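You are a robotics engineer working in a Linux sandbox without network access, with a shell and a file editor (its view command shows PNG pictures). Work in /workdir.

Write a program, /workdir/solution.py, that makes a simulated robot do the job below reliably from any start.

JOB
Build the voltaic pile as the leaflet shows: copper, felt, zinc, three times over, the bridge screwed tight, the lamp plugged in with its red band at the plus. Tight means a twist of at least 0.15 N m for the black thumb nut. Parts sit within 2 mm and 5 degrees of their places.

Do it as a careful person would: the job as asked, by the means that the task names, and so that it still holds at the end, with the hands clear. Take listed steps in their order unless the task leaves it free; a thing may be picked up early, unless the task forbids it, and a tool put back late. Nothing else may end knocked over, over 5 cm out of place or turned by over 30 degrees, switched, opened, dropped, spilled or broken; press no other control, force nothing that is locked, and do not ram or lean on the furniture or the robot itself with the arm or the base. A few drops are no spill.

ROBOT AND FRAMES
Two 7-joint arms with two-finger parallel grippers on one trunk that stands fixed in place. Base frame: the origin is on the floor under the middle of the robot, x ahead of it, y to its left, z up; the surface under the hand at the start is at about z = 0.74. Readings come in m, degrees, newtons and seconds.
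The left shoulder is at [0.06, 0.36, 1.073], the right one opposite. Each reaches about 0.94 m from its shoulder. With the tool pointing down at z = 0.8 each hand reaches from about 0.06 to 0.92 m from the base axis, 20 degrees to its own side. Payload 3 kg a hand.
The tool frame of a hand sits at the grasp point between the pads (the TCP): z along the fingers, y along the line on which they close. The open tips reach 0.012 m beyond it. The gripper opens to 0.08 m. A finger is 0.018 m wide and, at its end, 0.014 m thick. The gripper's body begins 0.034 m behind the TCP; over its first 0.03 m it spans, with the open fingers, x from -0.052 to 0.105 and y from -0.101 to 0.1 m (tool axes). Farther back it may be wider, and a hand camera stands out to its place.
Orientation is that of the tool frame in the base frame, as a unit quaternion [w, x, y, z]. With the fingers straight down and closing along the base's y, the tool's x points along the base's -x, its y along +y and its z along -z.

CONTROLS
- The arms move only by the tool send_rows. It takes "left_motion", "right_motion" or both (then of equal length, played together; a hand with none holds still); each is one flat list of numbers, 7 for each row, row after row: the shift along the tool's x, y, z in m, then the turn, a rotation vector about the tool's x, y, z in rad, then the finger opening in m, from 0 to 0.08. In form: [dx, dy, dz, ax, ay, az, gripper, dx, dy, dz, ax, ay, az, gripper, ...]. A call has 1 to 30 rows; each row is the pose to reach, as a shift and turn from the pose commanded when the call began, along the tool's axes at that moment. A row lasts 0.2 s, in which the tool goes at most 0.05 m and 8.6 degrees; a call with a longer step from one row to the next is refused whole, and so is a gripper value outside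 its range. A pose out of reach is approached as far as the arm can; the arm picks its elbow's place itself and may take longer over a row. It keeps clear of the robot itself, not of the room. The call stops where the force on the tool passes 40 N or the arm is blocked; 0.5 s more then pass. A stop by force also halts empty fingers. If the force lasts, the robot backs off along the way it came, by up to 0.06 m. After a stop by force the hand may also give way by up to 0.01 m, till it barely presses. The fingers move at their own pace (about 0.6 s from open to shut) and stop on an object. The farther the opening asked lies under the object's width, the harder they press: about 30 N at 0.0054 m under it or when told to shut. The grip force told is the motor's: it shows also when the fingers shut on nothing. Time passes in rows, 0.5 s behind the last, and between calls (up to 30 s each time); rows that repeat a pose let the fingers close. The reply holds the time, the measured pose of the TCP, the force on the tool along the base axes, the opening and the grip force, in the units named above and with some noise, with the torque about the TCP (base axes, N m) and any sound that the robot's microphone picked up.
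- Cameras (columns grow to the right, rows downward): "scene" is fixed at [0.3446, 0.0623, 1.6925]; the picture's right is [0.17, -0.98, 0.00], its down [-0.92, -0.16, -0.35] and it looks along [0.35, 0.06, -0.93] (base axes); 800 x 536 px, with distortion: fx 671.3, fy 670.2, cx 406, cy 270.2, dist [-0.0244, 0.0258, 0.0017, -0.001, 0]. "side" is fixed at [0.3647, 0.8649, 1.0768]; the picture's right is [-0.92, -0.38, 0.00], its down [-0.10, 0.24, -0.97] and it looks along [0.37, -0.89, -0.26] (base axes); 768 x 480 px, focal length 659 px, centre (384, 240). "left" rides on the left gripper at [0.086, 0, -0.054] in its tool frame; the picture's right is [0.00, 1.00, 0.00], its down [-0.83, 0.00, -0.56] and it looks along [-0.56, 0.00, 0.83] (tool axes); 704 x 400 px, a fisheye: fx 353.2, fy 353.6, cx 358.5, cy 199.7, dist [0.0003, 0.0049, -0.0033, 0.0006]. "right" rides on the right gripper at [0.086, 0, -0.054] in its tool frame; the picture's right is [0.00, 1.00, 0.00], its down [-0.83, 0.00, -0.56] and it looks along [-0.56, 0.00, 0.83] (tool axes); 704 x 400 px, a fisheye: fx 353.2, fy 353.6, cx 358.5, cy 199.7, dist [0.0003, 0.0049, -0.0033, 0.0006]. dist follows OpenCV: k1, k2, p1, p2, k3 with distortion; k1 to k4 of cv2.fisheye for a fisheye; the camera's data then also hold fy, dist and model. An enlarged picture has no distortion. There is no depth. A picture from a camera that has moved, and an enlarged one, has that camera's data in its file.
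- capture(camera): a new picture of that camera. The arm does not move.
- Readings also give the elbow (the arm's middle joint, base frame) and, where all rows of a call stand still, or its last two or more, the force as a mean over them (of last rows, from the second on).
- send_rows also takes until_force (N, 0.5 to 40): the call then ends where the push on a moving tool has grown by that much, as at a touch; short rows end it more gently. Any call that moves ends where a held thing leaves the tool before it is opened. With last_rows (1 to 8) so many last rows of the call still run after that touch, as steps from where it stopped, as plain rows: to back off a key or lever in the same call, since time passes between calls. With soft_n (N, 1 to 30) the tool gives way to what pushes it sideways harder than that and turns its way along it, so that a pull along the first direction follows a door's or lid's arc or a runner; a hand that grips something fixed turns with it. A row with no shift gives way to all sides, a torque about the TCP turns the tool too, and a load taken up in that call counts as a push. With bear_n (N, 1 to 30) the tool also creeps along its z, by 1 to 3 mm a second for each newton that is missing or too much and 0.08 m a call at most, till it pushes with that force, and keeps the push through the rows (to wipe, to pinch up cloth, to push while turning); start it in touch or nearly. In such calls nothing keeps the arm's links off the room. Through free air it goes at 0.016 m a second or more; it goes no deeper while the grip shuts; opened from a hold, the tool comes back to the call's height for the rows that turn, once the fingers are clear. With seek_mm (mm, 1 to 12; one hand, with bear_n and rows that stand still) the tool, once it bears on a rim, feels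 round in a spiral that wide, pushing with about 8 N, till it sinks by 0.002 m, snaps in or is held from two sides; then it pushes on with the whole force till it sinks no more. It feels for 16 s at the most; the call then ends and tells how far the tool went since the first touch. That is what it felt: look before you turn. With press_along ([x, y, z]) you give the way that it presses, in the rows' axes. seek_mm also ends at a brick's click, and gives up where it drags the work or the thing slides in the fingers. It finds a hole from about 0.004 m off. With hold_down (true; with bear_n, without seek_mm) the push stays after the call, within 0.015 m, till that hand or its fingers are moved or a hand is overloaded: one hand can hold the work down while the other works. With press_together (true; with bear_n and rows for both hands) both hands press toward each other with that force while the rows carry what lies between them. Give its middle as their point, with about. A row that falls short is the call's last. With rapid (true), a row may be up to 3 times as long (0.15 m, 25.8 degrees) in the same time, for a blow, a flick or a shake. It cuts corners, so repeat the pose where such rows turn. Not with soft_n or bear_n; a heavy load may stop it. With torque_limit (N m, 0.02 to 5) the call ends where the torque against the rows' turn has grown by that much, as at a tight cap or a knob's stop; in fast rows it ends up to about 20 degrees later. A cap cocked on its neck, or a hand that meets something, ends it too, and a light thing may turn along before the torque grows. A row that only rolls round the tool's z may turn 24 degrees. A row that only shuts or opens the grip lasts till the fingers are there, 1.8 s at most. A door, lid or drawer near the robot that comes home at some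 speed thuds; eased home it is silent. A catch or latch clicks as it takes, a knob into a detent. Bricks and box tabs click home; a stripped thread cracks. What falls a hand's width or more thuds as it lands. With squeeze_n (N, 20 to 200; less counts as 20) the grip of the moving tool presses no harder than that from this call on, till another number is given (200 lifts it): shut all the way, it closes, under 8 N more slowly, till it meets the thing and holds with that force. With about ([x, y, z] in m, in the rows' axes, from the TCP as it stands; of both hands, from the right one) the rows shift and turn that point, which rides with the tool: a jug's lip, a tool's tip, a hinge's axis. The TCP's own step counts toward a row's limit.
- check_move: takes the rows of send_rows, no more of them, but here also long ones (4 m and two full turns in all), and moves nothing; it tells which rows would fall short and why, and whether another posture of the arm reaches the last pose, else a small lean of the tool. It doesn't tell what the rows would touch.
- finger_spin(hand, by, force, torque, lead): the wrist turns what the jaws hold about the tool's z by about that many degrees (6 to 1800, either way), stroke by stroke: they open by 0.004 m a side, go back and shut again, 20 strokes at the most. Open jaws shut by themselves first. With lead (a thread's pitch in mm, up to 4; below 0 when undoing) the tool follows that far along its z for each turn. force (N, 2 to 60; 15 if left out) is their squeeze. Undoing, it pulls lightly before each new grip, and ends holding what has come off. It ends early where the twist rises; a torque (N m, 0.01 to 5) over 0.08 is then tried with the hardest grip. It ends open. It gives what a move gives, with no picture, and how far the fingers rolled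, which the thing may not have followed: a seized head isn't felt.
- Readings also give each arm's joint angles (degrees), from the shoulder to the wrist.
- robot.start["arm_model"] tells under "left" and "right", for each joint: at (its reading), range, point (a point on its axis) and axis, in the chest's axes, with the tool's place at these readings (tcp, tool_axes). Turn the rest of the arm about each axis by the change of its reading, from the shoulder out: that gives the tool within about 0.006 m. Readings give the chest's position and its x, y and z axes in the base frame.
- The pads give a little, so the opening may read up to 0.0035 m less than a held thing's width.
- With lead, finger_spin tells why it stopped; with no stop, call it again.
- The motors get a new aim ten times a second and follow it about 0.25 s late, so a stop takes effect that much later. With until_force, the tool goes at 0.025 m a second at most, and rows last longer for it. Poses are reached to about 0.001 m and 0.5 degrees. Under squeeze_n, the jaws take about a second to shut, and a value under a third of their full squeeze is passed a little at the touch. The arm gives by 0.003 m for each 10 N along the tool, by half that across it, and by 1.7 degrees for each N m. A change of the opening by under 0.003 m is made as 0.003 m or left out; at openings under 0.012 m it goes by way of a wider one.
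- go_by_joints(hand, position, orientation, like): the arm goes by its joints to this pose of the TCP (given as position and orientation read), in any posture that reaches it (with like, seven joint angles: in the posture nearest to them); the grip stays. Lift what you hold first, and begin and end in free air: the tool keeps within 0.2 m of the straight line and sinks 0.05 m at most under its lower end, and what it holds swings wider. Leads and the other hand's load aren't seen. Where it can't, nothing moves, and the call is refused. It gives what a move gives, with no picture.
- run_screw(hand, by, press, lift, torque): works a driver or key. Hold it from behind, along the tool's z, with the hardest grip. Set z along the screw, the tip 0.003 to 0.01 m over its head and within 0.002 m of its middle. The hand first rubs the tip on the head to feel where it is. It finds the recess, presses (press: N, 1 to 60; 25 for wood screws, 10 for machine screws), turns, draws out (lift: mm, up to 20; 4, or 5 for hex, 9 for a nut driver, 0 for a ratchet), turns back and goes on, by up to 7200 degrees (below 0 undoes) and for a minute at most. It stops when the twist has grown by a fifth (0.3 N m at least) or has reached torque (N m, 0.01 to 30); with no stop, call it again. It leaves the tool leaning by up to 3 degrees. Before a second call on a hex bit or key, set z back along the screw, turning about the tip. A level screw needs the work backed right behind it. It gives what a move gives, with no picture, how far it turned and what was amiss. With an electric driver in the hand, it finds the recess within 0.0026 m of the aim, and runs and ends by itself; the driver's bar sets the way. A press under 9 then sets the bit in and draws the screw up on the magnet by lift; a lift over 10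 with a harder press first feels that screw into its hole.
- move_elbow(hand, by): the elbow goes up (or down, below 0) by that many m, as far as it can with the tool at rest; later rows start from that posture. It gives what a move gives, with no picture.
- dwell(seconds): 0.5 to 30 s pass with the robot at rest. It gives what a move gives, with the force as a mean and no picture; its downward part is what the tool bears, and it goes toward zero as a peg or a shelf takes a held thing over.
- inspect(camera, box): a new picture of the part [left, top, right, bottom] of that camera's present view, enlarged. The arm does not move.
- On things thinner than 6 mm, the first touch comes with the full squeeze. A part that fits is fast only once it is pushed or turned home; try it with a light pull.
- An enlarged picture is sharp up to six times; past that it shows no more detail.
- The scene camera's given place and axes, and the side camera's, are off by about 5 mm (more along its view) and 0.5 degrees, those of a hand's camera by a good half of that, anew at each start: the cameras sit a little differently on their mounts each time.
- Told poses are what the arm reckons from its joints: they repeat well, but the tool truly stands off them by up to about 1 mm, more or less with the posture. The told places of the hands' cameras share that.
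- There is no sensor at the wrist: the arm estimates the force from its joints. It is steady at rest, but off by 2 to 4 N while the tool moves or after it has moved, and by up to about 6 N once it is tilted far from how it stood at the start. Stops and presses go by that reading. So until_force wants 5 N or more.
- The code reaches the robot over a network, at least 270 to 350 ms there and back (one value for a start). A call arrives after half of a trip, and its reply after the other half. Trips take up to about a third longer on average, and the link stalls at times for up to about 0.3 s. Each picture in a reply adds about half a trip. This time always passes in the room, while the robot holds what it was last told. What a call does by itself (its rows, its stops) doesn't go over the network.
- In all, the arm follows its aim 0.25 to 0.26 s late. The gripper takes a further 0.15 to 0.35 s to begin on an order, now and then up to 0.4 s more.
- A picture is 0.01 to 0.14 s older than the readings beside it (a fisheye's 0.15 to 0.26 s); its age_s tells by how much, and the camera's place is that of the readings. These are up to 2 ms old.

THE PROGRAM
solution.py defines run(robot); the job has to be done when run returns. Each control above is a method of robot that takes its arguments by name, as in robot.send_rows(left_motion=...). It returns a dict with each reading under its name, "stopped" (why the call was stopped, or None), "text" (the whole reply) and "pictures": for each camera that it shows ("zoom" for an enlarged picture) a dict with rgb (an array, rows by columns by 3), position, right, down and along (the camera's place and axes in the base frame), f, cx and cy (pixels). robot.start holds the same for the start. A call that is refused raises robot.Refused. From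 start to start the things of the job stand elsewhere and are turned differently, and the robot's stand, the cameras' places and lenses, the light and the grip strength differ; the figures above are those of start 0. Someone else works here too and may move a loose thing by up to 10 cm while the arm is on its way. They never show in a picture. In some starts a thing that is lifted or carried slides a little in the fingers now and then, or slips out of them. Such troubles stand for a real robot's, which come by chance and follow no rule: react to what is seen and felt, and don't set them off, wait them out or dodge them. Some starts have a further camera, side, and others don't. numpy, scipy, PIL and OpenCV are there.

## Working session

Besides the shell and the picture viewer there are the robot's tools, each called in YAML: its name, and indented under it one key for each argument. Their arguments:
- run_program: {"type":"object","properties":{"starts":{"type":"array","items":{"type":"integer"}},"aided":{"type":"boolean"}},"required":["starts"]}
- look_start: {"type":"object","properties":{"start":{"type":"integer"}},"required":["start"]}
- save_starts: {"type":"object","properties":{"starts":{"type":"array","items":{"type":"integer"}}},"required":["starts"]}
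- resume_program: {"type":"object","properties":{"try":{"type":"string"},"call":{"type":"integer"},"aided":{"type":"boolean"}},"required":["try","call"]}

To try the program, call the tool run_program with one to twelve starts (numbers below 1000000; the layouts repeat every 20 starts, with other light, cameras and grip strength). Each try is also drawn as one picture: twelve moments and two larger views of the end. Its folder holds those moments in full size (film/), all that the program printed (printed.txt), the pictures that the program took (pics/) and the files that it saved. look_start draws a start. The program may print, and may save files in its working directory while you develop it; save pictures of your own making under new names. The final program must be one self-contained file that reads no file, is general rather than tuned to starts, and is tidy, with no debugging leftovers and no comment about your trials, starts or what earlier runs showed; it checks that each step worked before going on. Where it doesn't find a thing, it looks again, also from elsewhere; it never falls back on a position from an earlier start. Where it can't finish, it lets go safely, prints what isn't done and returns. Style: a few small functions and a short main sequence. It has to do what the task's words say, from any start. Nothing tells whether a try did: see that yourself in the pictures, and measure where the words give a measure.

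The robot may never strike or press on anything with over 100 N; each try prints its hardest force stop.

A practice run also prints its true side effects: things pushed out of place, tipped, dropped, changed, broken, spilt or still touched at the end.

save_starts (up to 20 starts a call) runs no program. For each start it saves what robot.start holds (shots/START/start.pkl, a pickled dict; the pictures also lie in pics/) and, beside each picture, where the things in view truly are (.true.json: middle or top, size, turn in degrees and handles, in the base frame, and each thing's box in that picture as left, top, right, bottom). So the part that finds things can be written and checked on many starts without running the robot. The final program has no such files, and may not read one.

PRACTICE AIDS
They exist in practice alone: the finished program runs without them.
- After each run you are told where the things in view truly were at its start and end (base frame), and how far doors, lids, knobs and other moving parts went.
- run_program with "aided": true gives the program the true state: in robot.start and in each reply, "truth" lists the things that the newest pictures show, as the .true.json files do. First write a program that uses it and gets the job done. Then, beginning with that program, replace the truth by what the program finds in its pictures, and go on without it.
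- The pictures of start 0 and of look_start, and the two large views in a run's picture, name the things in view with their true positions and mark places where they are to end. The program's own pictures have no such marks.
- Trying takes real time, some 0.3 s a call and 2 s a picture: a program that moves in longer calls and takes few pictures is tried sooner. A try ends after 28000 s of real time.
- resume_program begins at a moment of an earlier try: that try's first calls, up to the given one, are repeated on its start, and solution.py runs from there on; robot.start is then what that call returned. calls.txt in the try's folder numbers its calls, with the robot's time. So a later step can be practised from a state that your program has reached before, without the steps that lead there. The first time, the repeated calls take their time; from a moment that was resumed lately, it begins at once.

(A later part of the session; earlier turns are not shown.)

```bash
cd /workdir/dev; cat p6_job.py; cat dbg.py; cat summ.py
```

```text
# ---------------------------------------------------------------- taking and putting down

def pick_up(bench, step):
    """Takes a part for this step, with the hand and the grip that serve best."""
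    bench.search()
    routes = {part: Route(bench, step, part) for part in bench.loose if part.kind == step.kind}
    if not routes:
        bench.lost.clear()
        raise Mishap(f"no {step.kind} is to be seen")
    part = min(routes, key=lambda part: routes[part].best_pick(part)[0] - 100 * part.has_strayed())
    route, bench.last_seen = routes[part], part.pose[:2, 3]
    bench.loose.remove(part)
    for yaw in (0, 40, -40, 0):
        cost, arm, grip = route.best_pick(part)
        if np.isfinite(cost):
            bench.aim = arm.side, part.pose @ grip
            bench.use(arm).travel(shift(z=60) @ part.pose @ grip, jaws_for(step.kind, grip))
        else:
            bench.use(bench.arm_for(part.pose[:3, 3])).watch(part.pose[:3, 3], 150, yaw, 0)
        expected, part = part.pose, bench.look_closely(step.kind, part.pose)
        if not part or part.quality < 0.33:
            raise Mishap(f"the {step.kind} is no longer where it was")
        part.pose = MODELS[step.kind].turned_like(part.pose, expected)
        if np.isfinite(cost) and (gap(expected, part.pose) < (4, 6)).all():
            return close_on(arm, part, grip)
    raise Mishap(f"no hand can take the {step.kind} where it lies")


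def close_on(arm, part, grip):
    model, hand, width = MODELS[part.kind], part.pose @ grip, arm.jaws - 8
    arm.move(shift(z=25) @ hand, 20, until_force=15)
    if not arm.move(hand, 5, until_force=8) and gap(arm.pose, hand)[0] > 2:
        arm.rise(30)
        raise Mishap(f"the hand met something on its way to the {part.kind}")
    arm.grip(0)
    if not (-11 if part.kind == "felt" else -4.5) < arm.opening - width < 2:
        arm.grip(width + 8)
        raise Mishap(f"the fingers didn't close well on the {part.kind}")
    arm.load, arm.held, arm.width = part.kind, inv(arm.pose) @ part.pose, arm.opening
    if model.symmetry == 1:
        arm.held = arm.held @ turn("z", heading(inv(arm.held)))
    arm.held[1, 3] -= model.centre(arm.held)[1]
    arm.rise(20, 5)


def check_load(arm):
    """Measures how the part sits between the fingers. Tells whether it was seen."""
    model = MODELS[arm.load].squashed(arm.opening + 0.3) if arm.load == "felt" else MODELS[arm.load]
    expected, axes = arm.pose @ arm.held, arm.pose[:3, :3]
    view = arm.look_at(model, expected)
    T, share = best_fit(view, model, expected, np.array([3, 0.7, 3, 0.5, 8, 0.5]), axes)
    unturned = fit(view, model, pose(T[:3, 3], expected[:3, :3]), (1, 0.7, 1, 0.05, 0.05, 0.05), axes=axes)
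    if gap(expected, T)[1] < 4 and unturned[1] > share - 0.05:
        T, share = unturned
    seen = min(share, paint_match(view, model, T)[1]) > 0.35
    arm.held = inv(arm.pose) @ T if seen else arm.held
    return seen


def hover(bench, arm, step):
    """Brings the part over its next stop and measures both. Gives the stop's name and the part's pose there."""
    above = shift(z=49)
    for _ in range(4):
        name, place = Route(bench, step).best_stop(arm)
        if name is None:
            break
        arm.travel(above @ place @ inv(arm.held))
        if not check_load(arm):
            break
        if name == "seat":
            place = bench.check_stand(arm) @ place
        elif name == "holder":
            place = bench.check_holder(arm) @ place
        if (gap(arm.pose, above @ place @ inv(arm.held)) < (3 if arm.load == "nut" else 6, 4)).all():
            return name, place
    return None, None


def approach(arm, hand, height):
    """Goes down in two stages, so that the arm settles just short of that height over the hand's pose."""
    for more in (15, 3):
        if not arm.move(shift(z=height + more) @ hand, 8, until_force=12):
            arm.rise(20)
            raise Mishap(f"the {arm.load} met something too soon")


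def thread(arm, hand, at_least):
    """Lowers the part to the hand's pose. If it sticks more than at_least mm short, feels for the way in."""
    arm.move(hand, 3, until_force=10)
    for _ in range(2):
        if arm.height_over(hand) > at_least:
            arm.press(6, 3, seek_mm=2)
    if arm.height_over(hand) > at_least:
        arm.rise(25, 5)
        raise Mishap(f"the {arm.load} caught on the way in")


def lay_down(bench, arm, place=None):
    """Puts the part on the table, at the given pose or else on any free spot."""
    hand = place @ inv(arm.held) if place is not None else bench.free_spot(arm)
    arm.travel(shift(z=12 - (arm.underside(hand) - TABLE) / MM) @ hand)
    arm.rise(-13, 1, until_force=6)
    T = levelled(arm.pose @ arm.held, 30)
    bench.loose.append(Part(arm.load, shift(z=-MODELS[arm.load].level(T)) @ T))
    arm.let_go()


def stand_in_holder(bench, arm, place):
    hand = place @ inv(arm.held)
    approach(arm, hand, PIN - 3)
    thread(arm, hand, 4)
    arm.let_go()
    bench.loose.append(Part("plug", shift(z=-3) @ place))


# ---------------------------------------------------------------- building

def slip_on(bench, arm, step, hand):
    """Threads a disc or the bridge on, and takes it as far down as the hand can go."""
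    approach(arm, hand, ON_POST)
    if step.kind == "felt":     # the grip pinches its hole, so it slides down by itself
        thread(arm, hand, 4)
    else:
        depths = np.arange(0, POST_TOP - ON_POST - step.pose[2, 3] / MM, 0.5)
        room = bench.relief().room(np.array([shift(z=-depth) @ hand for depth in depths]), hand_shape(arm.opening + 6))[0]
        depth = depths[room > 2.5].max(initial=0)
        thread(arm, shift(z=-depth) @ hand, depth + 1)
    arm.let_go()


def screw_on(bench, arm, step, hand):
    approach(arm, hand, THREAD)
    arm.move(shift(z=3) @ hand, 1.5, until_force=6)
    bench.tight = tighten(arm, hand)


def tighten(arm, hand):
    """Runs the nut down, lightly at first, till the full twist has twice failed to turn it. Tells whether it came to that."""
    height, firm = arm.height_over(hand), 0
    for _ in range(12):
        rolled, hard = arm.spin(15 if height > 1.5 else 40)
        height = max(0, height - rolled / 360 * PITCH)
        firm += hard and rolled < 25 and height < 1.5
        if firm == 2:
            return True
        arm.move(shift(z=height) @ hand, 5, until_force=10)
    return False


def plug_in(bench, arm, step, hand):
    approach(arm, hand, PIN)
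    thread(arm, hand, PIN - 2)
    for force, sideways in ((28, 4), (30, 2)):
        arm.press(force, 12, soft_n=sideways)
        if "snap" in arm.reply.get("heard", ""):
            break
    arm.let_go()


def drive_home(bench, step):
    """Finishes a part that has stuck short of its seat: turns a nut on, pushes anything else with the fingertips."""
    x, z = POST_X if step.kind == "bridge" else step.pose[0, 3] / MM, step.pose[2, 3] / MM
    height = {"nut": z + 17, "plug": 24}.get(step.kind, max(z + 2 * MODELS[step.kind].half[2] + 12, POST_TOP - 32))
    arm, hand = bench.over_stand(x, height, bench.arms)
    bench.use(arm).travel(shift(z=POST_TOP + 45 - height) @ hand)
    hand = bench.check_stand(arm) @ hand
    arm.travel(shift(z=POST_TOP + 16 - height) @ hand, 38 if step.kind == "nut" else 14)
    reached = arm.move(hand, 1.5, until_force=30 if step.kind == "plug" else 12)
    bench.tight = step.kind == "nut" and reached and tighten(arm, hand)


def is_seated(bench, step):
    """Looks, from up to three sides, whether the part sits on the stand as it should."""
    model, arm = MODELS[step.kind], bench.arm
    arm.rise(max(0, 65 + 20 * (step.kind == "plug") - arm.height_over(bench.stand @ step.pose)))
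    for yaw in (None, -30, 40):
        if yaw:
            arm.watch((bench.stand @ step.pose)[:3, 3], 170, yaw * arm.sign, 0)
            bench.check_stand(arm)
        seat = bench.stand @ step.pose
        view = arm.look_at(model, seat)
        T, share = fit(view, model, seat, (0.7, 0.7, 3, 1, 1, 2), (4, 2.5, 1.5, 1, 0.6))
        if min(share, paint_match(view, model, T)[1]) > 0.42 and apart(T, seat) < 4 and abs(difference(seat, T)[2]) < 3:
            return bench.tight or step.kind != "nut"
    return False


def has_arrived(bench, step):
    """Tells whether a part that has just left the hand is in its place. If it lies nowhere else, it is driven home."""
    bench.last_seen, missing = bench.arm.pose[:2, 3], bench.missing()[step.kind]
    if missing == bench.lost[step.kind] or apart(bench.arm.pose, bench.stand @ step.pose) > 80:
        return False
    if attempt(is_seated, bench, step):
        return True
    bench.search()
    if bench.missing()[step.kind] < missing:
        return False
    for _ in range(2):
        attempt(drive_home, bench, step)
        if attempt(is_seated, bench, step):
            return True
    raise Mishap(f"the {step.kind} is neither in its place nor anywhere else to be seen")


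def advance(bench, step):
    """Takes the part one stop further: to its seat on the stand, or to where it can be gripped better."""
    arm = bench.arm
    name, place = hover(bench, arm, step)
    if name == "seat":
        bench.aim = arm.side, place @ inv(arm.held)
        {"nut": screw_on, "plug": plug_in}.get(step.kind, slip_on)(bench, arm, step, place @ inv(arm.held))
    else:
        (stand_in_holder if name == "holder" else lay_down)(bench, arm, place)


def attempt(action, bench, step):
    """Gives the action's result; a mishap is told, and the pose that led to it is avoided from then on."""
    try:
        return action(bench, step)
    except Mishap as mishap:
        print(f"Step {len(bench.placed) + 1}: {mishap}.")
        bench.failed += [bench.aim] if bench.aim else []


def install(bench, step):
    """Does one step of the leaflet; after a mishap it is taken up again from how things then lie."""
    bench.failed, bench.tight = [], False
    for _ in range(10):
        if not bench.arm.load:
            attempt(pick_up, bench, step)
        if bench.arm.load:
            attempt(advance, bench, step)
            if has_arrived(bench, step):
                return
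    raise Mishap(f"the {step.kind} wouldn't go on")


def draw_nearer(bench):
    """Slides the stand a little toward the robot by its stud, if its sockets are out of easy reach."""
    sockets = (bench.stand @ shift(SOCKET_X, 0, 20))[:3, 3]
    if min(arm.strain(hand_pose(sockets, arm.bearing(sockets))) for arm in bench.arms) < 3.2:
        return
    arm, hand = bench.over_stand(STUD_X, 33, [bench.arm_for(bench.holder[:3, 3])])
    bench.use(arm).travel(shift(z=77) @ hand, 32)
    hand = bench.check_stand(arm) @ hand
    arm.travel(shift(z=50) @ hand, 32)
    if arm.move(hand, 8, until_force=8):
        arm.grip(0)
        way = shift(*unit((arm.shoulder - sockets) * [1, 1, 0]) * 38)
        arm.move(way @ arm.pose, 4, until_force=25)
        bench.stand = way @ bench.stand
        arm.grip(32)
    arm.rise(75)
    bench.check_stand(arm)


def clear_hands(bench):
    for arm in sorted(bench.arms, key=lambda arm: -arm.pose[0, 3]):
        with suppress(Mishap):
            if arm.load:
                lay_down(bench, arm)
        with suppress(Mishap):
            arm.park()


def run(robot):
    bench = Bench(robot)
    try:
        bench.get_ready()
        draw_nearer(bench)
        while bench.todo:
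            install(bench, bench.todo[0])
            bench.placed.append(bench.todo.pop(0))
    except (Mishap, robot.Refused) as mishap:
        print(f"Giving up: {mishap}.")
    clear_hands(bench)
    print("Not done: " + ", ".join(step.kind for step in bench.todo) + "." if bench.todo else "The pile is built.")


# ==== debug harness
import sys,functools,time as _t
np.set_printoptions(suppress=True,precision=2,linewidth=250)
_truth=[]; _log=[None]; _n=[0]; _clock=[0,0]
def log(*a):
    if _log[0] is None: _log[0]=open('log.txt','w')
    print(f'[{_clock[1]} {_clock[0]:.0f}s]',*a,file=_log[0],flush=True)
def show(T): return f"{(T[:3,3]*1e3).round(1)} y{heading(T):.1f} t{angle(T[:3,2],Z):.1f}"
def _name(m): return next((k for k,v in MODELS.items() if v.half==m.half and v.spots==m.spots),'?')
def _overlay(view,model,T,tag):
    im=np.clip(view.image,0,255).astype(np.uint8).copy()
    p,o,vis=edge_points(view,model.edges,T)
    for u in view.project(p)[vis]:
        if abs(u).max()<5000: cv2.circle(im,(int(round(u[0]*16)),int(round(u[1]*16))),16,(0,255,0),-1,cv2.LINE_AA,4)
    cv2.imwrite(f'o{_clock[1]:03d}_{tag}.jpg',im[...,::-1])
def _wrapfit(f):
    def g(view,model,start,*a,**k):
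        T,q=f(view,model,start,*a,**k); who=sys._getframe(1).f_code.co_name
        if who not in('settle','best_fit','calibrate','look_closely'):
            pm=paint_match(view,model,T)[1] if model.paint is not None else 0
            log('  fit',who,_name(model),show(T),f'q{q:.2f} p{pm:.2f} d',difference(start,T).round(1)); _overlay(view,model,T,f'{who}_{_name(model)}_{q:.2f}')
        return T,q
    return g
fit,best_fit=map(_wrapfit,(fit,best_fit))
_lc=Bench.look_closely; _la=Arm.look_at; _lastview=[None]
def _la2(s,*a): _lastview[0]=_la(s,*a); return _lastview[0]
Arm.look_at=_la2
def look_closely(b,kind,T):
    model=MODELS[kind]; p=_lc(b,kind,T); view=_lastview[0]; who=sys._getframe(1).f_code.co_name
    U,q=(p.pose,p.quality) if p else (T,0)
    log('  fit',who,kind,show(U),f'q{q:.2f} p{paint_match(view,model,U)[1]:.2f} d',difference(T,model.turned_like(U,T)).round(1)); _overlay(view,model,U,f'{who}_{kind}_{q:.2f}')
    return p
Bench.look_closely=look_closely
_print=print
def print(*a,**k):
    _print(*a,**k)
    if 'file' not in k: log('PRINT',*a)
class _Spy:
    def __init__(s,r): s.r=r; s.start=r.start; s.Refused=r.Refused
    def __getattr__(s,name):
        def call(**k):
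            out=getattr(s.r,name)(**k); _clock[1]+=1; _clock[0]=out.get('clock',_clock[0])
            side=k.get('hand') or ('left' if 'left_motion' in k else 'right' if 'right_motion' in k else None)
            if 'truth' in out: _truth[:]=[out['truth']]
            if side:
                f=sys._getframe(1); names=[]
                while f and len(names)<6:
                    if f.f_code.co_name not in('_send2','send','move','<genexpr>','reach','rise','<lambda>'): names.append(f.f_code.co_name)
                    f=f.f_back
                log(side[0].upper(),'<'.join(names[:2]),np.round(np.array(out[side+'_position'])*1e3,1),'F',out[side+'_ft_force'],'o',round(out[side+'_opening']*1e3,1),out[side+'_grasp_force'],{a:b for a,b in k.items() if 'motion' not in a and a not in('hand','press_along')} or '',(out['stopped'] or '')[:110],out.get('heard',''),out.get('fingers rolled',''),'E%.0f'%(out[side+'_elbow'][1]*1e3))
            return out
        return call
_run=run
def run(robot):
    t0=_t.process_time(); _run(_Spy(robot)); log('cpu',_t.process_time()-t0)
_bp=Route.best_pick; _bs=Route.best_stop
def _bs2(s,arm):
    n,T=_bs(s,arm); log('STOP',s.kind,n,T is not None and show(T@inv(arm.held))); return n,T
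Route.best_stop=_bs2
_inst=install
def install(b,step):
    log('==== step',len(b.placed)+1,step.kind); return _inst(b,step)
import sys,glob,re,numpy as np
for d in sorted(glob.glob(f'/workdir/runs/{sys.argv[1]}*'),key=lambda s:(s.split('/')[-1][:3],int(s.split('start')[1]))):
    L=open(d+'/log.txt').read().split('\n'); print('##',d.split('/')[-1],L[-2][:40],'minE',min(int(m) for l in L for m in re.findall(r' E(-?\d+)$',l)))
    step='';spins=[]
    for l in L:
        if '====' in l: step=l.split('step')[1]
        show=False
        if 'PRINT' in l and 'built' not in l: show=True
        if 'STOP' in l and ' seat ' not in l: show=True
        if 'stopped in' in l and not any(w in l for w in('screw_on','thread<plug_in','lay_down')): show=True
        if 'seek_mm' in l or 'draw_nearer' in l: show=True
        if 'press<plug_in' in l and 'snap' not in l: show=True
        m=re.search(r'fit (\w+) (\w+) .* q([\d.]+) p([\d.]+) d \[(.*)\]',l)
        if m and m[1] not in('scan',):
            dd=np.array(m[5].split(),float)
            if float(m[3])<.55 or np.linalg.norm(dd[:3])>(5 if m[1] in('pick_up','check_holder') else 3) or abs(dd[3:]).max()>5: show=True
        if "'by': 1800" in l: spins.append(re.search(r'(\d+)\.0 E',l)[1]+('T' if 'twist' in l else 'H' if 'too hard' in l else ''))
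        if 'is_seated<' in l and spins and spins[-1]!='|': spins.append('|')
        if show: print('  ',step[:9].strip(),re.sub(r'\s+',' ',l.replace('the commanded pose is now the measured one','').replace('the force on the tool changed by as much as was asked','FORCE'))[:int(sys.argv[2]) if len(sys.argv)>2 else 150])
    print('   spins',' '.join(spins))
```

run_program:
  starts: [100,101,102,104,117,118]

```text
start 100: the program ran to its end; ended at 1162 s after 366 calls; force stops 0; side effects: none; picture: runs/040_start100/film.png
truly, at the start (base frame, m): pile stand middle [0.664, 0.131, 0.78], turned 117.0 degrees; copper disc middle [0.813, 0.395, 0.759], turned -87.0 degrees; felt disc middle [0.669, 0.388, 0.76], turned -87.0 degrees; zinc disc middle [0.663, -0.072, 0.759], turned -90.0 degrees; copper disc middle [0.672, 0.312, 0.759], turned -87.0 degrees; felt disc middle [0.807, -0.072, 0.76], turned -90.0 degrees; zinc disc middle [0.744, 0.315, 0.759], turned -87.0 degrees; copper disc middle [0.735, -0.072, 0.759], turned -90.0 degrees; felt disc middle [0.816, 0.319, 0.76], turned -87.0 degrees; zinc disc middle [0.741, 0.391, 0.759], turned -87.0 degrees; brass bridge middle [0.785, -0.14, 0.759], turned 0.0 degrees; black thumb nut middle [0.778, -0.191, 0.755], turned 160.0 degrees; black thumb nut middle [0.695, -0.187, 0.755], turned -34.0 degrees; lamp plug middle [0.599, -0.166, 0.75], turned 176.0 degrees; disc board middle [0.742, 0.353, 0.75], turned -87.0 degrees
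truly, at the end (base frame, m): pile stand middle [0.664, 0.131, 0.78], turned 117.0 degrees; copper disc middle [0.692, 0.076, 0.781], turned -102.0 degrees; felt disc middle [0.692, 0.076, 0.772], turned -103.0 degrees; zinc disc middle [0.693, 0.076, 0.777], turned -73.0 degrees; copper disc middle [0.692, 0.076, 0.767], turned -104.0 degrees; felt disc middle [0.692, 0.076, 0.799], turned -58.0 degrees; zinc disc middle [0.693, 0.076, 0.804], turned -107.0 degrees; copper disc middle [0.693, 0.076, 0.794], turned -81.0 degrees; felt disc middle [0.692, 0.076, 0.786], turned -114.0 degrees; zinc disc middle [0.693, 0.076, 0.79], turned -102.0 degrees; brass bridge middle [0.676, 0.108, 0.809], turned 117.0 degrees; black thumb nut middle [0.692, 0.076, 0.817], turned 158.0 degrees; black thumb nut middle [0.659, 0.142, 0.818], turned 95.0 degrees; lamp plug middle [0.629, 0.2, 0.771], turned 117.0 degrees
The pile is built.

start 101: the program ran to its end; ended at 1232 s after 400 calls; force stops 0; side effects: none; picture: runs/040_start101/film.png
truly, at the start (base frame, m): pile stand middle [0.568, 0.141, 0.78], turned -29.0 degrees; copper disc middle [0.696, 0.384, 0.759], turned -91.0 degrees; felt disc middle [0.552, 0.388, 0.76], turned -91.0 degrees; zinc disc middle [0.562, -0.077, 0.759], turned -89.0 degrees; copper disc middle [0.55, 0.312, 0.759], turned -91.0 degrees; felt disc middle [0.706, -0.074, 0.76], turned -89.0 degrees; zinc disc middle [0.622, 0.31, 0.759], turned -91.0 degrees; copper disc middle [0.634, -0.075, 0.759], turned -89.0 degrees; felt disc middle [0.694, 0.308, 0.76], turned -91.0 degrees; zinc disc middle [0.624, 0.386, 0.759], turned -91.0 degrees; brass bridge middle [0.686, -0.142, 0.759], turned 1.0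 degrees; black thumb nut middle [0.689, -0.185, 0.755], turned 144.0 degrees; black thumb nut middle [0.611, -0.195, 0.755], turned 13.0 degrees; lamp plug middle [0.467, -0.128, 0.75], turned -96.0 degrees; disc board middle [0.623, 0.348, 0.75], turned -91.0 degrees; fittings board middle [0.635, -0.128, 0.753], turned -89.0 degrees
truly, at the end (base frame, m): pile stand middle [0.566, 0.141, 0.78], turned -29.0 degrees; copper disc middle [0.513, 0.171, 0.795], turned -117.0 degrees; felt disc middle [0.513, 0.171, 0.786], turned -117.0 degrees; zinc disc middle [0.512, 0.171, 0.777], turned -69.0 degrees; copper disc middle [0.513, 0.171, 0.781], turned -117.0 degrees; felt disc middle [0.512, 0.17, 0.8], turned -40.0 degrees; zinc disc middle [0.511, 0.171, 0.805], turned -111.0 degrees; copper disc middle [0.513, 0.171, 0.767], turned -65.0 degrees; felt disc middle [0.512, 0.171, 0.772], turned -117.0 degrees; zinc disc middle [0.512, 0.171, 0.791], turned -120.0 degrees; brass bridge middle [0.545, 0.153, 0.809], turned 151.0 degrees; black thumb nut middle [0.577, 0.135, 0.818], turned -78.0 degrees; black thumb nut middle [0.512, 0.171, 0.818], turned 148.0 degrees; lamp plug middle [0.635, 0.103, 0.771], turned -29.0 degrees; disc board middle [0.623, 0.348, 0.75], turned -91.0 degrees; orange t-shirt middle [0.589, 0.697, 0.771], its own corners (two of the hem, then the upper outer ends) [[0.621, 0.708, 0.749], [0.595, 0.715, 0.741], [0.531, 0.783, 0.741], [0.616, 0.597, 0.742]], the middle of its top edge [0.545, 0.68, 0.742], 21% lying open
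The pile is built.

start 102: the program ran to its end; ended at 1166 s after 378 calls; force stops 0; side effects: none; picture: runs/040_start102/film.png
truly, at the start (base frame, m): pile stand middle [0.668, -0.012, 0.78], turned -105.0 degrees; copper disc middle [0.767, 0.249, 0.759], turned -93.0 degrees; felt disc middle [0.623, 0.256, 0.76], turned -93.0 degrees; zinc disc middle [0.613, -0.222, 0.759], turned -90.0 degrees; copper disc middle [0.62, 0.18, 0.759], turned -93.0 degrees; felt disc middle [0.757, -0.222, 0.76], turned -90.0 degrees; zinc disc middle [0.692, 0.177, 0.759], turned -93.0 degrees; copper disc middle [0.685, -0.222, 0.759], turned -90.0 degrees; felt disc middle [0.764, 0.173, 0.76], turned -93.0 degrees; zinc disc middle [0.695, 0.252, 0.759], turned -93.0 degrees; brass bridge middle [0.735, -0.29, 0.759], turned 0.0 degrees; black thumb nut middle [0.75, -0.344, 0.755], turned -90.0 degrees; black thumb nut middle [0.688, -0.352, 0.755], turned -152.0 degrees; lamp plug middle [0.535, -0.289, 0.75], turned -23.0 degrees; fittings board middle [0.685, -0.275, 0.753], turned -90.0 degrees; disc board middle [0.693, 0.214, 0.75], turned -93.0 degrees
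truly, at the end (base frame, m): pile stand middle [0.668, -0.012, 0.78], turned -106.0 degrees; copper disc middle [0.685, 0.047, 0.795], turned -126.0 degrees; felt disc middle [0.685, 0.047, 0.772], turned -112.0 degrees; zinc disc middle [0.685, 0.048, 0.777], turned -76.0 degrees; copper disc middle [0.684, 0.048, 0.781], turned -111.0 degrees; felt disc middle [0.685, 0.047, 0.786], turned -64.0 degrees; zinc disc middle [0.685, 0.048, 0.804], turned -100.0 degrees; copper disc middle [0.685, 0.048, 0.767], turned -78.0 degrees; felt disc middle [0.685, 0.047, 0.8], turned -126.0 degrees; zinc disc middle [0.685, 0.048, 0.791], turned -117.0 degrees; brass bridge middle [0.674, 0.012, 0.809], turned 74.0 degrees; black thumb nut middle [0.685, 0.048, 0.818], turned 14.0 degrees; black thumb nut middle [0.664, -0.024, 0.818], turned 1.0 degrees; lamp plug middle [0.646, -0.087, 0.771], turned -106.0 degrees; orange t-shirt middle [0.639, 0.547, 0.771], its own corners (two of the hem, then the upper outer ends) [[0.671, 0.558, 0.749], [0.645, 0.565, 0.741], [0.581, 0.633, 0.741], [0.666, 0.447, 0.742]], the middle of its top edge [0.595, 0.53, 0.742], 21% lying open; fittings board middle [0.685, -0.275, 0.753], turned -90.0 degrees
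Step 3: the part slipped out of the fingers.
The pile is built.

start 104: the program ran to its end; ended at 1382 s after 408 calls; force stops 0; side effects: none; picture: runs/040_start104/film.png
truly, at the start (base frame, m): pile stand middle [0.633, 0.207, 0.78], turned -3.0 degrees; copper disc middle [0.697, 0.456, 0.759], turned -90.0 degrees; felt disc middle [0.553, 0.456, 0.76], turned -90.0 degrees; zinc disc middle [0.56, -0.025, 0.759], turned -90.0 degrees; copper disc middle [0.554, 0.38, 0.759], turned -90.0 degrees; felt disc middle [0.704, -0.026, 0.76], turned -90.0 degrees; zinc disc middle [0.626, 0.38, 0.759], turned -90.0 degrees; copper disc middle [0.632, -0.025, 0.759], turned -90.0 degrees; felt disc middle [0.698, 0.38, 0.76], turned -90.0 degrees; zinc disc middle [0.625, 0.456, 0.759], turned -90.0 degrees; brass bridge middle [0.681, -0.094, 0.759], turned 0.0 degrees; black thumb nut middle [0.734, -0.143, 0.755], turned 130.0 degrees; black thumb nut middle [0.664, -0.138, 0.755], turned 33.0 degrees; lamp plug middle [0.495, -0.091, 0.75], turned -119.0 degrees; fittings board middle [0.632, -0.078, 0.753], turned -90.0 degrees; disc board middle [0.626, 0.418, 0.75], turned -90.0 degrees
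truly, at the end (base frame, m): pile stand middle [0.631, 0.205, 0.78], turned -4.0 degrees; copper disc middle [0.57, 0.21, 0.794], turned -117.0 degrees; felt disc middle [0.57, 0.209, 0.786], turned -114.0 degrees; zinc disc middle [0.57, 0.21, 0.791], turned -74.0 degrees; copper disc middle [0.57, 0.21, 0.767], turned -111.0 degrees; felt disc middle [0.569, 0.21, 0.799], turned -57.0 degrees; zinc disc middle [0.569, 0.21, 0.804], turned -115.0 degrees; copper disc middle [0.569, 0.21, 0.781], turned -75.0 degrees; felt disc middle [0.57, 0.21, 0.772], turned -118.0 degrees; zinc disc middle [0.57, 0.209, 0.777], turned -120.0 degrees; brass bridge middle [0.605, 0.206, 0.809], turned -4.0 degrees; black thumb nut middle [0.643, 0.204, 0.818], turned -7.0 degrees; black thumb nut middle [0.569, 0.209, 0.818], turned 99.0 degrees; lamp plug middle [0.709, 0.2, 0.771], turned -4.0 degrees; disc board middle [0.626, 0.418, 0.75], turned -90.0 degrees; orange t-shirt middle [0.589, 0.747, 0.771], its own corners (two of the hem, then the upper outer ends) [[0.621, 0.758, 0.749], [0.595, 0.765, 0.741], [0.531, 0.833, 0.741], [0.616, 0.647, 0.742]], the middle of its top edge [0.545, 0.73, 0.742], 21% lying open
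The pile is built.

start 117: the program ran to its end; ended at 1175 s after 382 calls; force stops 0; side effects: none; picture: runs/040_start117/film.png
truly, at the start (base frame, m): pile stand middle [0.552, 0.097, 0.78], turned 161.0 degrees; copper disc middle [0.718, 0.335, 0.759], turned -92.0 degrees; felt disc middle [0.574, 0.341, 0.76], turned -92.0 degrees; zinc disc middle [0.576, -0.125, 0.759], turned -91.0 degrees; copper disc middle [0.571, 0.265, 0.759], turned -92.0 degrees; felt disc middle [0.719, -0.128, 0.76], turned -91.0 degrees; zinc disc middle [0.643, 0.262, 0.759], turned -92.0 degrees; copper disc middle [0.648, -0.127, 0.759], turned -91.0 degrees; felt disc middle [0.715, 0.259, 0.76], turned -92.0 degrees; zinc disc middle [0.646, 0.338, 0.759], turned -92.0 degrees; brass bridge middle [0.696, -0.195, 0.759], turned -1.0 degrees; black thumb nut middle [0.693, -0.243, 0.755], turned 46.0 degrees; black thumb nut middle [0.635, -0.248, 0.755], turned -91.0 degrees; lamp plug middle [0.52, -0.238, 0.755], turned 179.0 degrees; disc board middle [0.645, 0.3, 0.75], turned -92.0 degrees; voltaic pile leaflet middle [0.891, 0.204, 0.873], turned -84.0 degrees
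truly, at the end (base frame, m): pile stand middle [0.552, 0.097, 0.78], turned 161.0 degrees; copper disc middle [0.61, 0.076, 0.781], turned -124.0 degrees; felt disc middle [0.61, 0.076, 0.772], turned -123.0 degrees; zinc disc middle [0.611, 0.076, 0.777], turned -80.0 degrees; copper disc middle [0.61, 0.077, 0.795], turned -122.0 degrees; felt disc middle [0.61, 0.076, 0.8], turned -43.0 degrees; zinc disc middle [0.61, 0.076, 0.804], turned -109.0 degrees; copper disc middle [0.611, 0.077, 0.767], turned -76.0 degrees; felt disc middle [0.61, 0.076, 0.786], turned -126.0 degrees; zinc disc middle [0.61, 0.076, 0.791], turned -124.0 degrees; brass bridge middle [0.576, 0.089, 0.809], turned 161.0 degrees; black thumb nut middle [0.54, 0.101, 0.818], turned -154.0 degrees; black thumb nut middle [0.61, 0.076, 0.818], turned 11.0 degrees; lamp plug middle [0.478, 0.122, 0.771], turned 161.0 degrees; orange t-shirt middle [0.589, 0.647, 0.771], its own corners (two of the hem, then the upper outer ends) [[0.621, 0.658, 0.749], [0.595, 0.665, 0.741], [0.531, 0.733, 0.741], [0.616, 0.547, 0.742]], the middle of its top edge [0.545, 0.63, 0.742], 21% lying open; disc board middle [0.645, 0.3, 0.75], turned -92.0 degrees
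The pile is built.

start 118: the program ran to its end; ended at 1201 s after 388 calls; force stops 0; side effects: none; picture: runs/040_start118/film.png
truly, at the start (base frame, m): pile stand middle [0.649, -0.012, 0.78], turned 6.0 degrees; copper disc middle [0.745, 0.292, 0.759], turned -88.0 degrees; felt disc middle [0.602, 0.287, 0.76], turned -88.0 degrees; zinc disc middle [0.612, -0.179, 0.759], turned -85.0 degrees; copper disc middle [0.604, 0.212, 0.759], turned -88.0 degrees; felt disc middle [0.755, -0.167, 0.76], turned -85.0 degrees; zinc disc middle [0.676, 0.214, 0.759], turned -88.0 degrees; copper disc middle [0.684, -0.173, 0.759], turned -85.0 degrees; felt disc middle [0.748, 0.216, 0.76], turned -88.0 degrees; zinc disc middle [0.674, 0.29, 0.759], turned -88.0 degrees; brass bridge middle [0.739, -0.237, 0.759], turned 5.0 degrees; black thumb nut middle [0.728, -0.3, 0.755], turned -165.0 degrees; black thumb nut middle [0.684, -0.295, 0.755], turned -85.0 degrees; lamp plug middle [0.534, -0.213, 0.75], turned 91.0 degrees; fittings board middle [0.688, -0.226, 0.753], turned -85.0 degrees; disc board middle [0.675, 0.252, 0.75], turned -88.0 degrees
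truly, at the end (base frame, m): pile stand middle [0.648, -0.013, 0.78], turned 6.0 degrees; copper disc middle [0.587, -0.019, 0.78], turned -125.0 degrees; felt disc middle [0.586, -0.02, 0.799], turned -115.0 degrees; zinc disc middle [0.587, -0.02, 0.79], turned -71.0 degrees; copper disc middle [0.587, -0.019, 0.767], turned -110.0 degrees; felt disc middle [0.587, -0.02, 0.785], turned -60.0 degrees; zinc disc middle [0.587, -0.019, 0.777], turned -109.0 degrees; copper disc middle [0.587, -0.019, 0.794], turned -61.0 degrees; felt disc middle [0.586, -0.02, 0.772], turned -117.0 degrees; zinc disc middle [0.586, -0.019, 0.804], turned -89.0 degrees; brass bridge middle [0.622, -0.015, 0.809], turned 7.0 degrees; black thumb nut middle [0.66, -0.011, 0.818], turned 8.0 degrees; black thumb nut middle [0.586, -0.019, 0.817], turned -52.0 degrees; lamp plug middle [0.725, -0.004, 0.771], turned 6.0 degrees; orange t-shirt middle [0.639, 0.597, 0.771], its own corners (two of the hem, then the upper outer ends) [[0.671, 0.608, 0.749], [0.645, 0.615, 0.741], [0.581, 0.683, 0.741], [0.666, 0.497, 0.742]], the middle of its top edge [0.595, 0.58, 0.742], 21% lying open; fittings board middle [0.688, -0.226, 0.753], turned -85.0 degrees
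Step 3: the part slipped out of the fingers.
Step 9: the part slipped out of the fingers.
The pile is built.
```

```bash
cd /workdir; python3 dev/summ.py 040; grep -h "finger_spin\|'by': 720" runs/040_start100/log.txt | cut -c1-260
```

```text
## 040_start100 [366 1162s] cpu 75.733361623 minE -430
   8 felt [214 473s] R thread<slip_on [692.8 76. 827.7] F [0.8, -0.8, 0.6] o 35.9 35.6 {'until_force': 10} stopped in row 4 (right hand): FORCE; the commanded p
   8 felt [215 477s] R press<thread [692.5 75.4 811.1] F [0.0, 0.6, 1.0] o 35.9 36.0 {'bear_n': 6, 'seek_mm': 2} stopped in row 3 (right hand): it sank and bear
   10 bridg [240 532s] fit pick_up bridge [ 786.2 -139.9 756.4] y-0.2 t0.0 q0.92 p1.00 d [-1.5 -0.4 7. -3. 2.6 -0.1]
   13 plug [313 1035s] STOP plug table [469.7 240. 762.1] y0.2 t180.0
   13 plug [330 1083s] STOP plug holder [ 667.4 -138.9 785.9] y-90.2 t140.2
   spins 
## 040_start101 [400 1232s] cpu 87.951611625 minE -457
    [25 43s] fit find_stand stand [564.9 135.8 763. ] y-29.0 t0.3 q0.99 p0.89 d [ 0.2 -0.6 3. 0. 0.3 0.1]
   2 felt [110 243s] L thread<slip_on [513.7 171.3 823.1] F [0.3, -0.2, -0.5] o 36.6 29.7 {'until_force': 10} stopped in row 6 (left hand): FORCE; the commanded
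   7 copper [201 431s] L thread<slip_on [514.7 171.7 820.8] F [-0.5, -1.8, 0.6] o 43.0 32.7 {'until_force': 10} stopped in row 6 (left hand): FORCE; the commanded
   7 copper [202 450s] L press<thread [513.4 172.1 804.1] F [-5.8, -0.3, 5.5] o 43.0 33.0 {'bear_n': 6, 'seek_mm': 2} E302
   8 felt [223 493s] fit is_seated felt [511.9 167.9 799.4] y-29.1 t3.4 q0.42 p0.89 d [-0.6 -3. 2.9 3.3 1.2 -0.1]
   13 plug [323 1052s] STOP plug table [470.3 30.2 759.6] y29.9 t179.7
   13 plug [339 1097s] STOP plug table [ 425. -171.2 768.5] y30.1 t119.9
   13 plug [357 1132s] fit pick_up plug [ 405.3 -171.1 758. ] y-147.9 t90.0 q0.54 p0.69 d [ 0.3 -0.8 -0. 0. 0. 0.1]
   13 plug [361 1146s] STOP plug holder [ 574.9 -149.7 785.2] y1.4 t129.8
   13 plug [371 1162s] fit check_holder holder [ 562.6 -148.8 764.2] y91.2 t0.1 q0.29 p0.00 d [-5.5 1.1 -0.8 0. -0.1 0. ]
   spins 
## 040_start102 [378 1166s] cpu 78.50167608 minE -463
   3 zinc [117 260s] R travel<hover [667.4 -16.1 864.2] F [0.0, 0.6, -0.4] o 14.0 0.0 stopped in row 8 (right hand): the held thing left the tool; E-255
   3 zinc [119 264s] PRINT Step 3: the part slipped out of the fingers.
   3 zinc [121 266s] fit is_seated zinc [685.2 47.9 774.3] y-105.3 t3.1 q0.29 p0.27 d [ 1.3 -1.3 -0.2 3.1 0.6 -0. ]
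   5 felt [184 403s] R thread<slip_on [684.7 48.9 828.3] F [-1.0, 0.3, 1.0] o 35.8 39.4 {'until_force': 10} stopped in row 5 (right hand): FORCE; the commanded 
   5 felt [185 406s] R press<thread [684.8 48.7 821.3] F [-0.4, 0.5, 1.7] o 35.8 39.4 {'bear_n': 6, 'seek_mm': 2} stopped in row 3 (right hand): it sank and bea
   10 bridg [262 564s] fit pick_up bridge [ 735.8 -290.2 756.4] y-0.3 t0.0 q0.90 p1.00 d [-0.2 -1.2 3.6 -6. 4.1 0.3]
   13 plug [331 1060s] fit pick_up plug [ 525.8 -285.1 750.2] y156.7 t90.0 q0.47 p0.66 d [ 0. -0.1 -0.2 -0. 0. 0.2]
   13 plug [335 1075s] STOP plug holder [ 617.5 -285.5 785.4] y89.8 t120.1
   13 plug [344 1090s] fit check_holder holder [ 617.2 -295.3 766.1] y89.6 t0.1 q0.25 p0.00 d [-0.2 -0.4 0.9 0.1 -0.1 -0.1]
   spins 
## 040_start104 [408 1382s] cpu 84.56332994399999 minE -423
    [25 44s] fit find_stand stand [635.5 210.4 751.8] y-3.3 t0.5 q0.95 p0.89 d [-1. 7.8 -8.2 0.4 0.3 -0.5]
   12 nut [291 831s] STOP nut table [410. 30.6 755.3] y90.0 t180.0
   13 plug [340 1231s] fit pick_up plug [501.1 -83. 750.3] y61.2 t90.0 q0.53 p0.72 d [ 1. -1. -0.1 -0. -0. 0.2]
   13 plug [344 1244s] STOP plug table [ 424.9 -171.3 767.1] y30.3 t119.9
   13 plug [353 1260s] fit check_load plug [ 414.8 -190.6 803.4] y115.4 t89.6 q0.82 p0.94 d [-0.9 -0.9 -3.4 -2.4 4.2 -0.1]
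   13 plug [353 1260s] STOP plug table [ 424.8 -171. 772. ] y30.4 t124.7
   13 plug [366 1292s] STOP plug holder [570.1 -97.5 785.5] y179.4 t139.7
   13 plug [396 1357s] fit check_load plug [709.8 202.8 805.1] y-3.0 t0.6 q0.76 p0.77 d [-0.4 1.1 -3.8 -0.5 0.2 0.1]
   13 plug [397 1357s] fit check_stand stand [631.3 206. 759.8] y-4.0 t0.1 q0.48 p0.66 d [-0.8 -0.6 -0.2 -0. -0. -1.2]
   spins 
## 040_start117 [382 1175s] cpu 77.85016938300001 minE -449
    [6 9s] fit find_stand stand [552.2 92.6 763.1] y161.1 t0.2 q1.00 p0.76 d [ 0.7 0.3 3.1 -0.2 0.1 -0.4]
   8 felt [219 474s] R thread<slip_on [610.6 78. 829.4] F [-0.1, -0.6, -0.2] o 36.5 27.9 {'until_force': 10} stopped in row 5 (right hand): FORCE; the commanded
   8 felt [220 477s] R press<thread [611. 77.1 822.2] F [0.6, 0.5, 2.1] o 36.5 28.0 {'bear_n': 6, 'seek_mm': 2} stopped in row 3 (right hand): it sank and bears
   13 plug [319 1035s] STOP plug table [ 423.8 -172.1 773.9] y29.9 t134.9
   13 plug [338 1072s] fit pick_up plug [ 404.6 -170.9 757.9] y-143.3 t90.0 q0.49 p0.75 d [-0.7 -0.6 -0.1 0. 0. 0.9]
   13 plug [342 1087s] STOP plug holder [ 585.1 -197.5 784.5] y-1.1 t130.3
   13 plug [351 1102s] fit check_holder holder [ 584.1 -195.2 765. ] y88.7 t0.1 q0.30 p0.00 d [ 5.9 2.1 0. -0. -0. -0.1]
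   spins 
## 040_start118 [388 1201s] cpu 86.448095028 minE -454
    [6 9s] fit find_stand stand [647.8 -15.9 756.5] y6.3 t0.2 q0.98 p0.89 d [ 0.4 -1.6 -3.4 -0.2 -0.2 0.3]
   3 zinc [118 260s] L travel<hover [624.9 75.9 862. ] F [-0.8, 1.0, -2.4] o 0.0 28.6 stopped in row 6 (left hand): the held thing left the tool; thud E277
   3 zinc [120 264s] PRINT Step 3: the part slipped out of the fingers.
   8 felt [233 516s] L thread<slip_on [588.6 -21. 829.7] F [-0.9, 1.2, 0.6] o 35.6 36.8 {'until_force': 10} stopped in row 4 (left hand): FORCE; the commanded p
   8 felt [234 523s] L press<thread [588.3 -19.8 810.2] F [-1.6, 0.4, 2.4] o 35.6 36.9 {'bear_n': 6, 'seek_mm': 2} stopped in row 3 (left hand): it sank and bea
   9 zinc [244 543s] L close_on<pick_up [674.5 289.7 787.5] F [-0.7, -0.3, -2.1] o 32.8 0.0 stopped in row 8 (left hand): the held thing left the tool; E333
   9 zinc [246 547s] PRINT Step 9: the part slipped out of the fingers.
   13 plug [348 1113s] STOP plug holder [ 621.1 -257.6 787.2] y94.6 t139.9
   spins 
[271 651s] R spin<tighten [692.4  76.8 827.7] F [0.7, 0.0, 0.0] o 38.6 0.0 {'by': 720, 'force': 15, 'torque': 0.25, 'lead': 1.25}   720.0 E-211
[273 705s] R spin<tighten [692.3  76.6 825. ] F [1.1, -0.7, -1.1] o 39.0 0.1 {'by': 720, 'force': 15, 'torque': 0.25, 'lead': 1.25}   720.0 E-210
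[275 759s] R spin<tighten [692.2  75.9 823.3] F [-1.0, -1.0, -0.2] o 39.0 0.1 {'by': 720, 'force': 15, 'torque': 0.25, 'lead': 1.25}   720.0 E-208
[277 774s] R spin<tighten [692.6  76.4 823.1] F [2.4, 0.8, 0.0] o 38.6 0.1 {'by': 720, 'force': 40, 'torque': 0.25, 'lead': 1.25} the twist at the wrist rose to the torque asked for  22.0 E-201
[279 789s] R spin<tighten [692.4  76.3 823.3] F [2.2, 0.7, 1.3] o 38.2 0.1 {'by': 720, 'force': 40, 'torque': 0.25, 'lead': 1.25} the twist at the wrist rose to the torque asked for  2.0 E-206
[296 877s] R spin<tighten [658.9 141.4 828.6] F [2.6, 1.6, 0.3] o 38.6 0.0 {'by': 720, 'force': 15, 'torque': 0.25, 'lead': 1.25}   720.0 E-176
[298 932s] R spin<tighten [658.5 143.1 826.2] F [0.6, 0.9, -1.4] o 38.6 0.0 {'by': 720, 'force': 15, 'torque': 0.25, 'lead': 1.25}   720.0 E-173
[300 983s] R spin<tighten [658.6 141.6 823.7] F [0.8, 1.6, 0.7] o 38.6 0.1 {'by': 720, 'force': 15, 'torque': 0.25, 'lead': 1.25} the twist at the wrist rose to the torque asked for  565.0 E-169
[302 998s] R spin<tighten [658.8 143.  824.5] F [1.0, -0.4, 0.4] o 38.2 0.0 {'by': 720, 'force': 40, 'torque': 0.25, 'lead': 1.25} the twist at the wrist rose to the torque asked for  1.0 E-174
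[304 1013s] R spin<tighten [658.7 142.4 824.6] F [1.4, -0.9, -2.2] o 38.6 0.1 {'by': 720, 'force': 40, 'torque': 0.25, 'lead': 1.25} the twist at the wrist rose to the torque asked for  2.0 E-173
```

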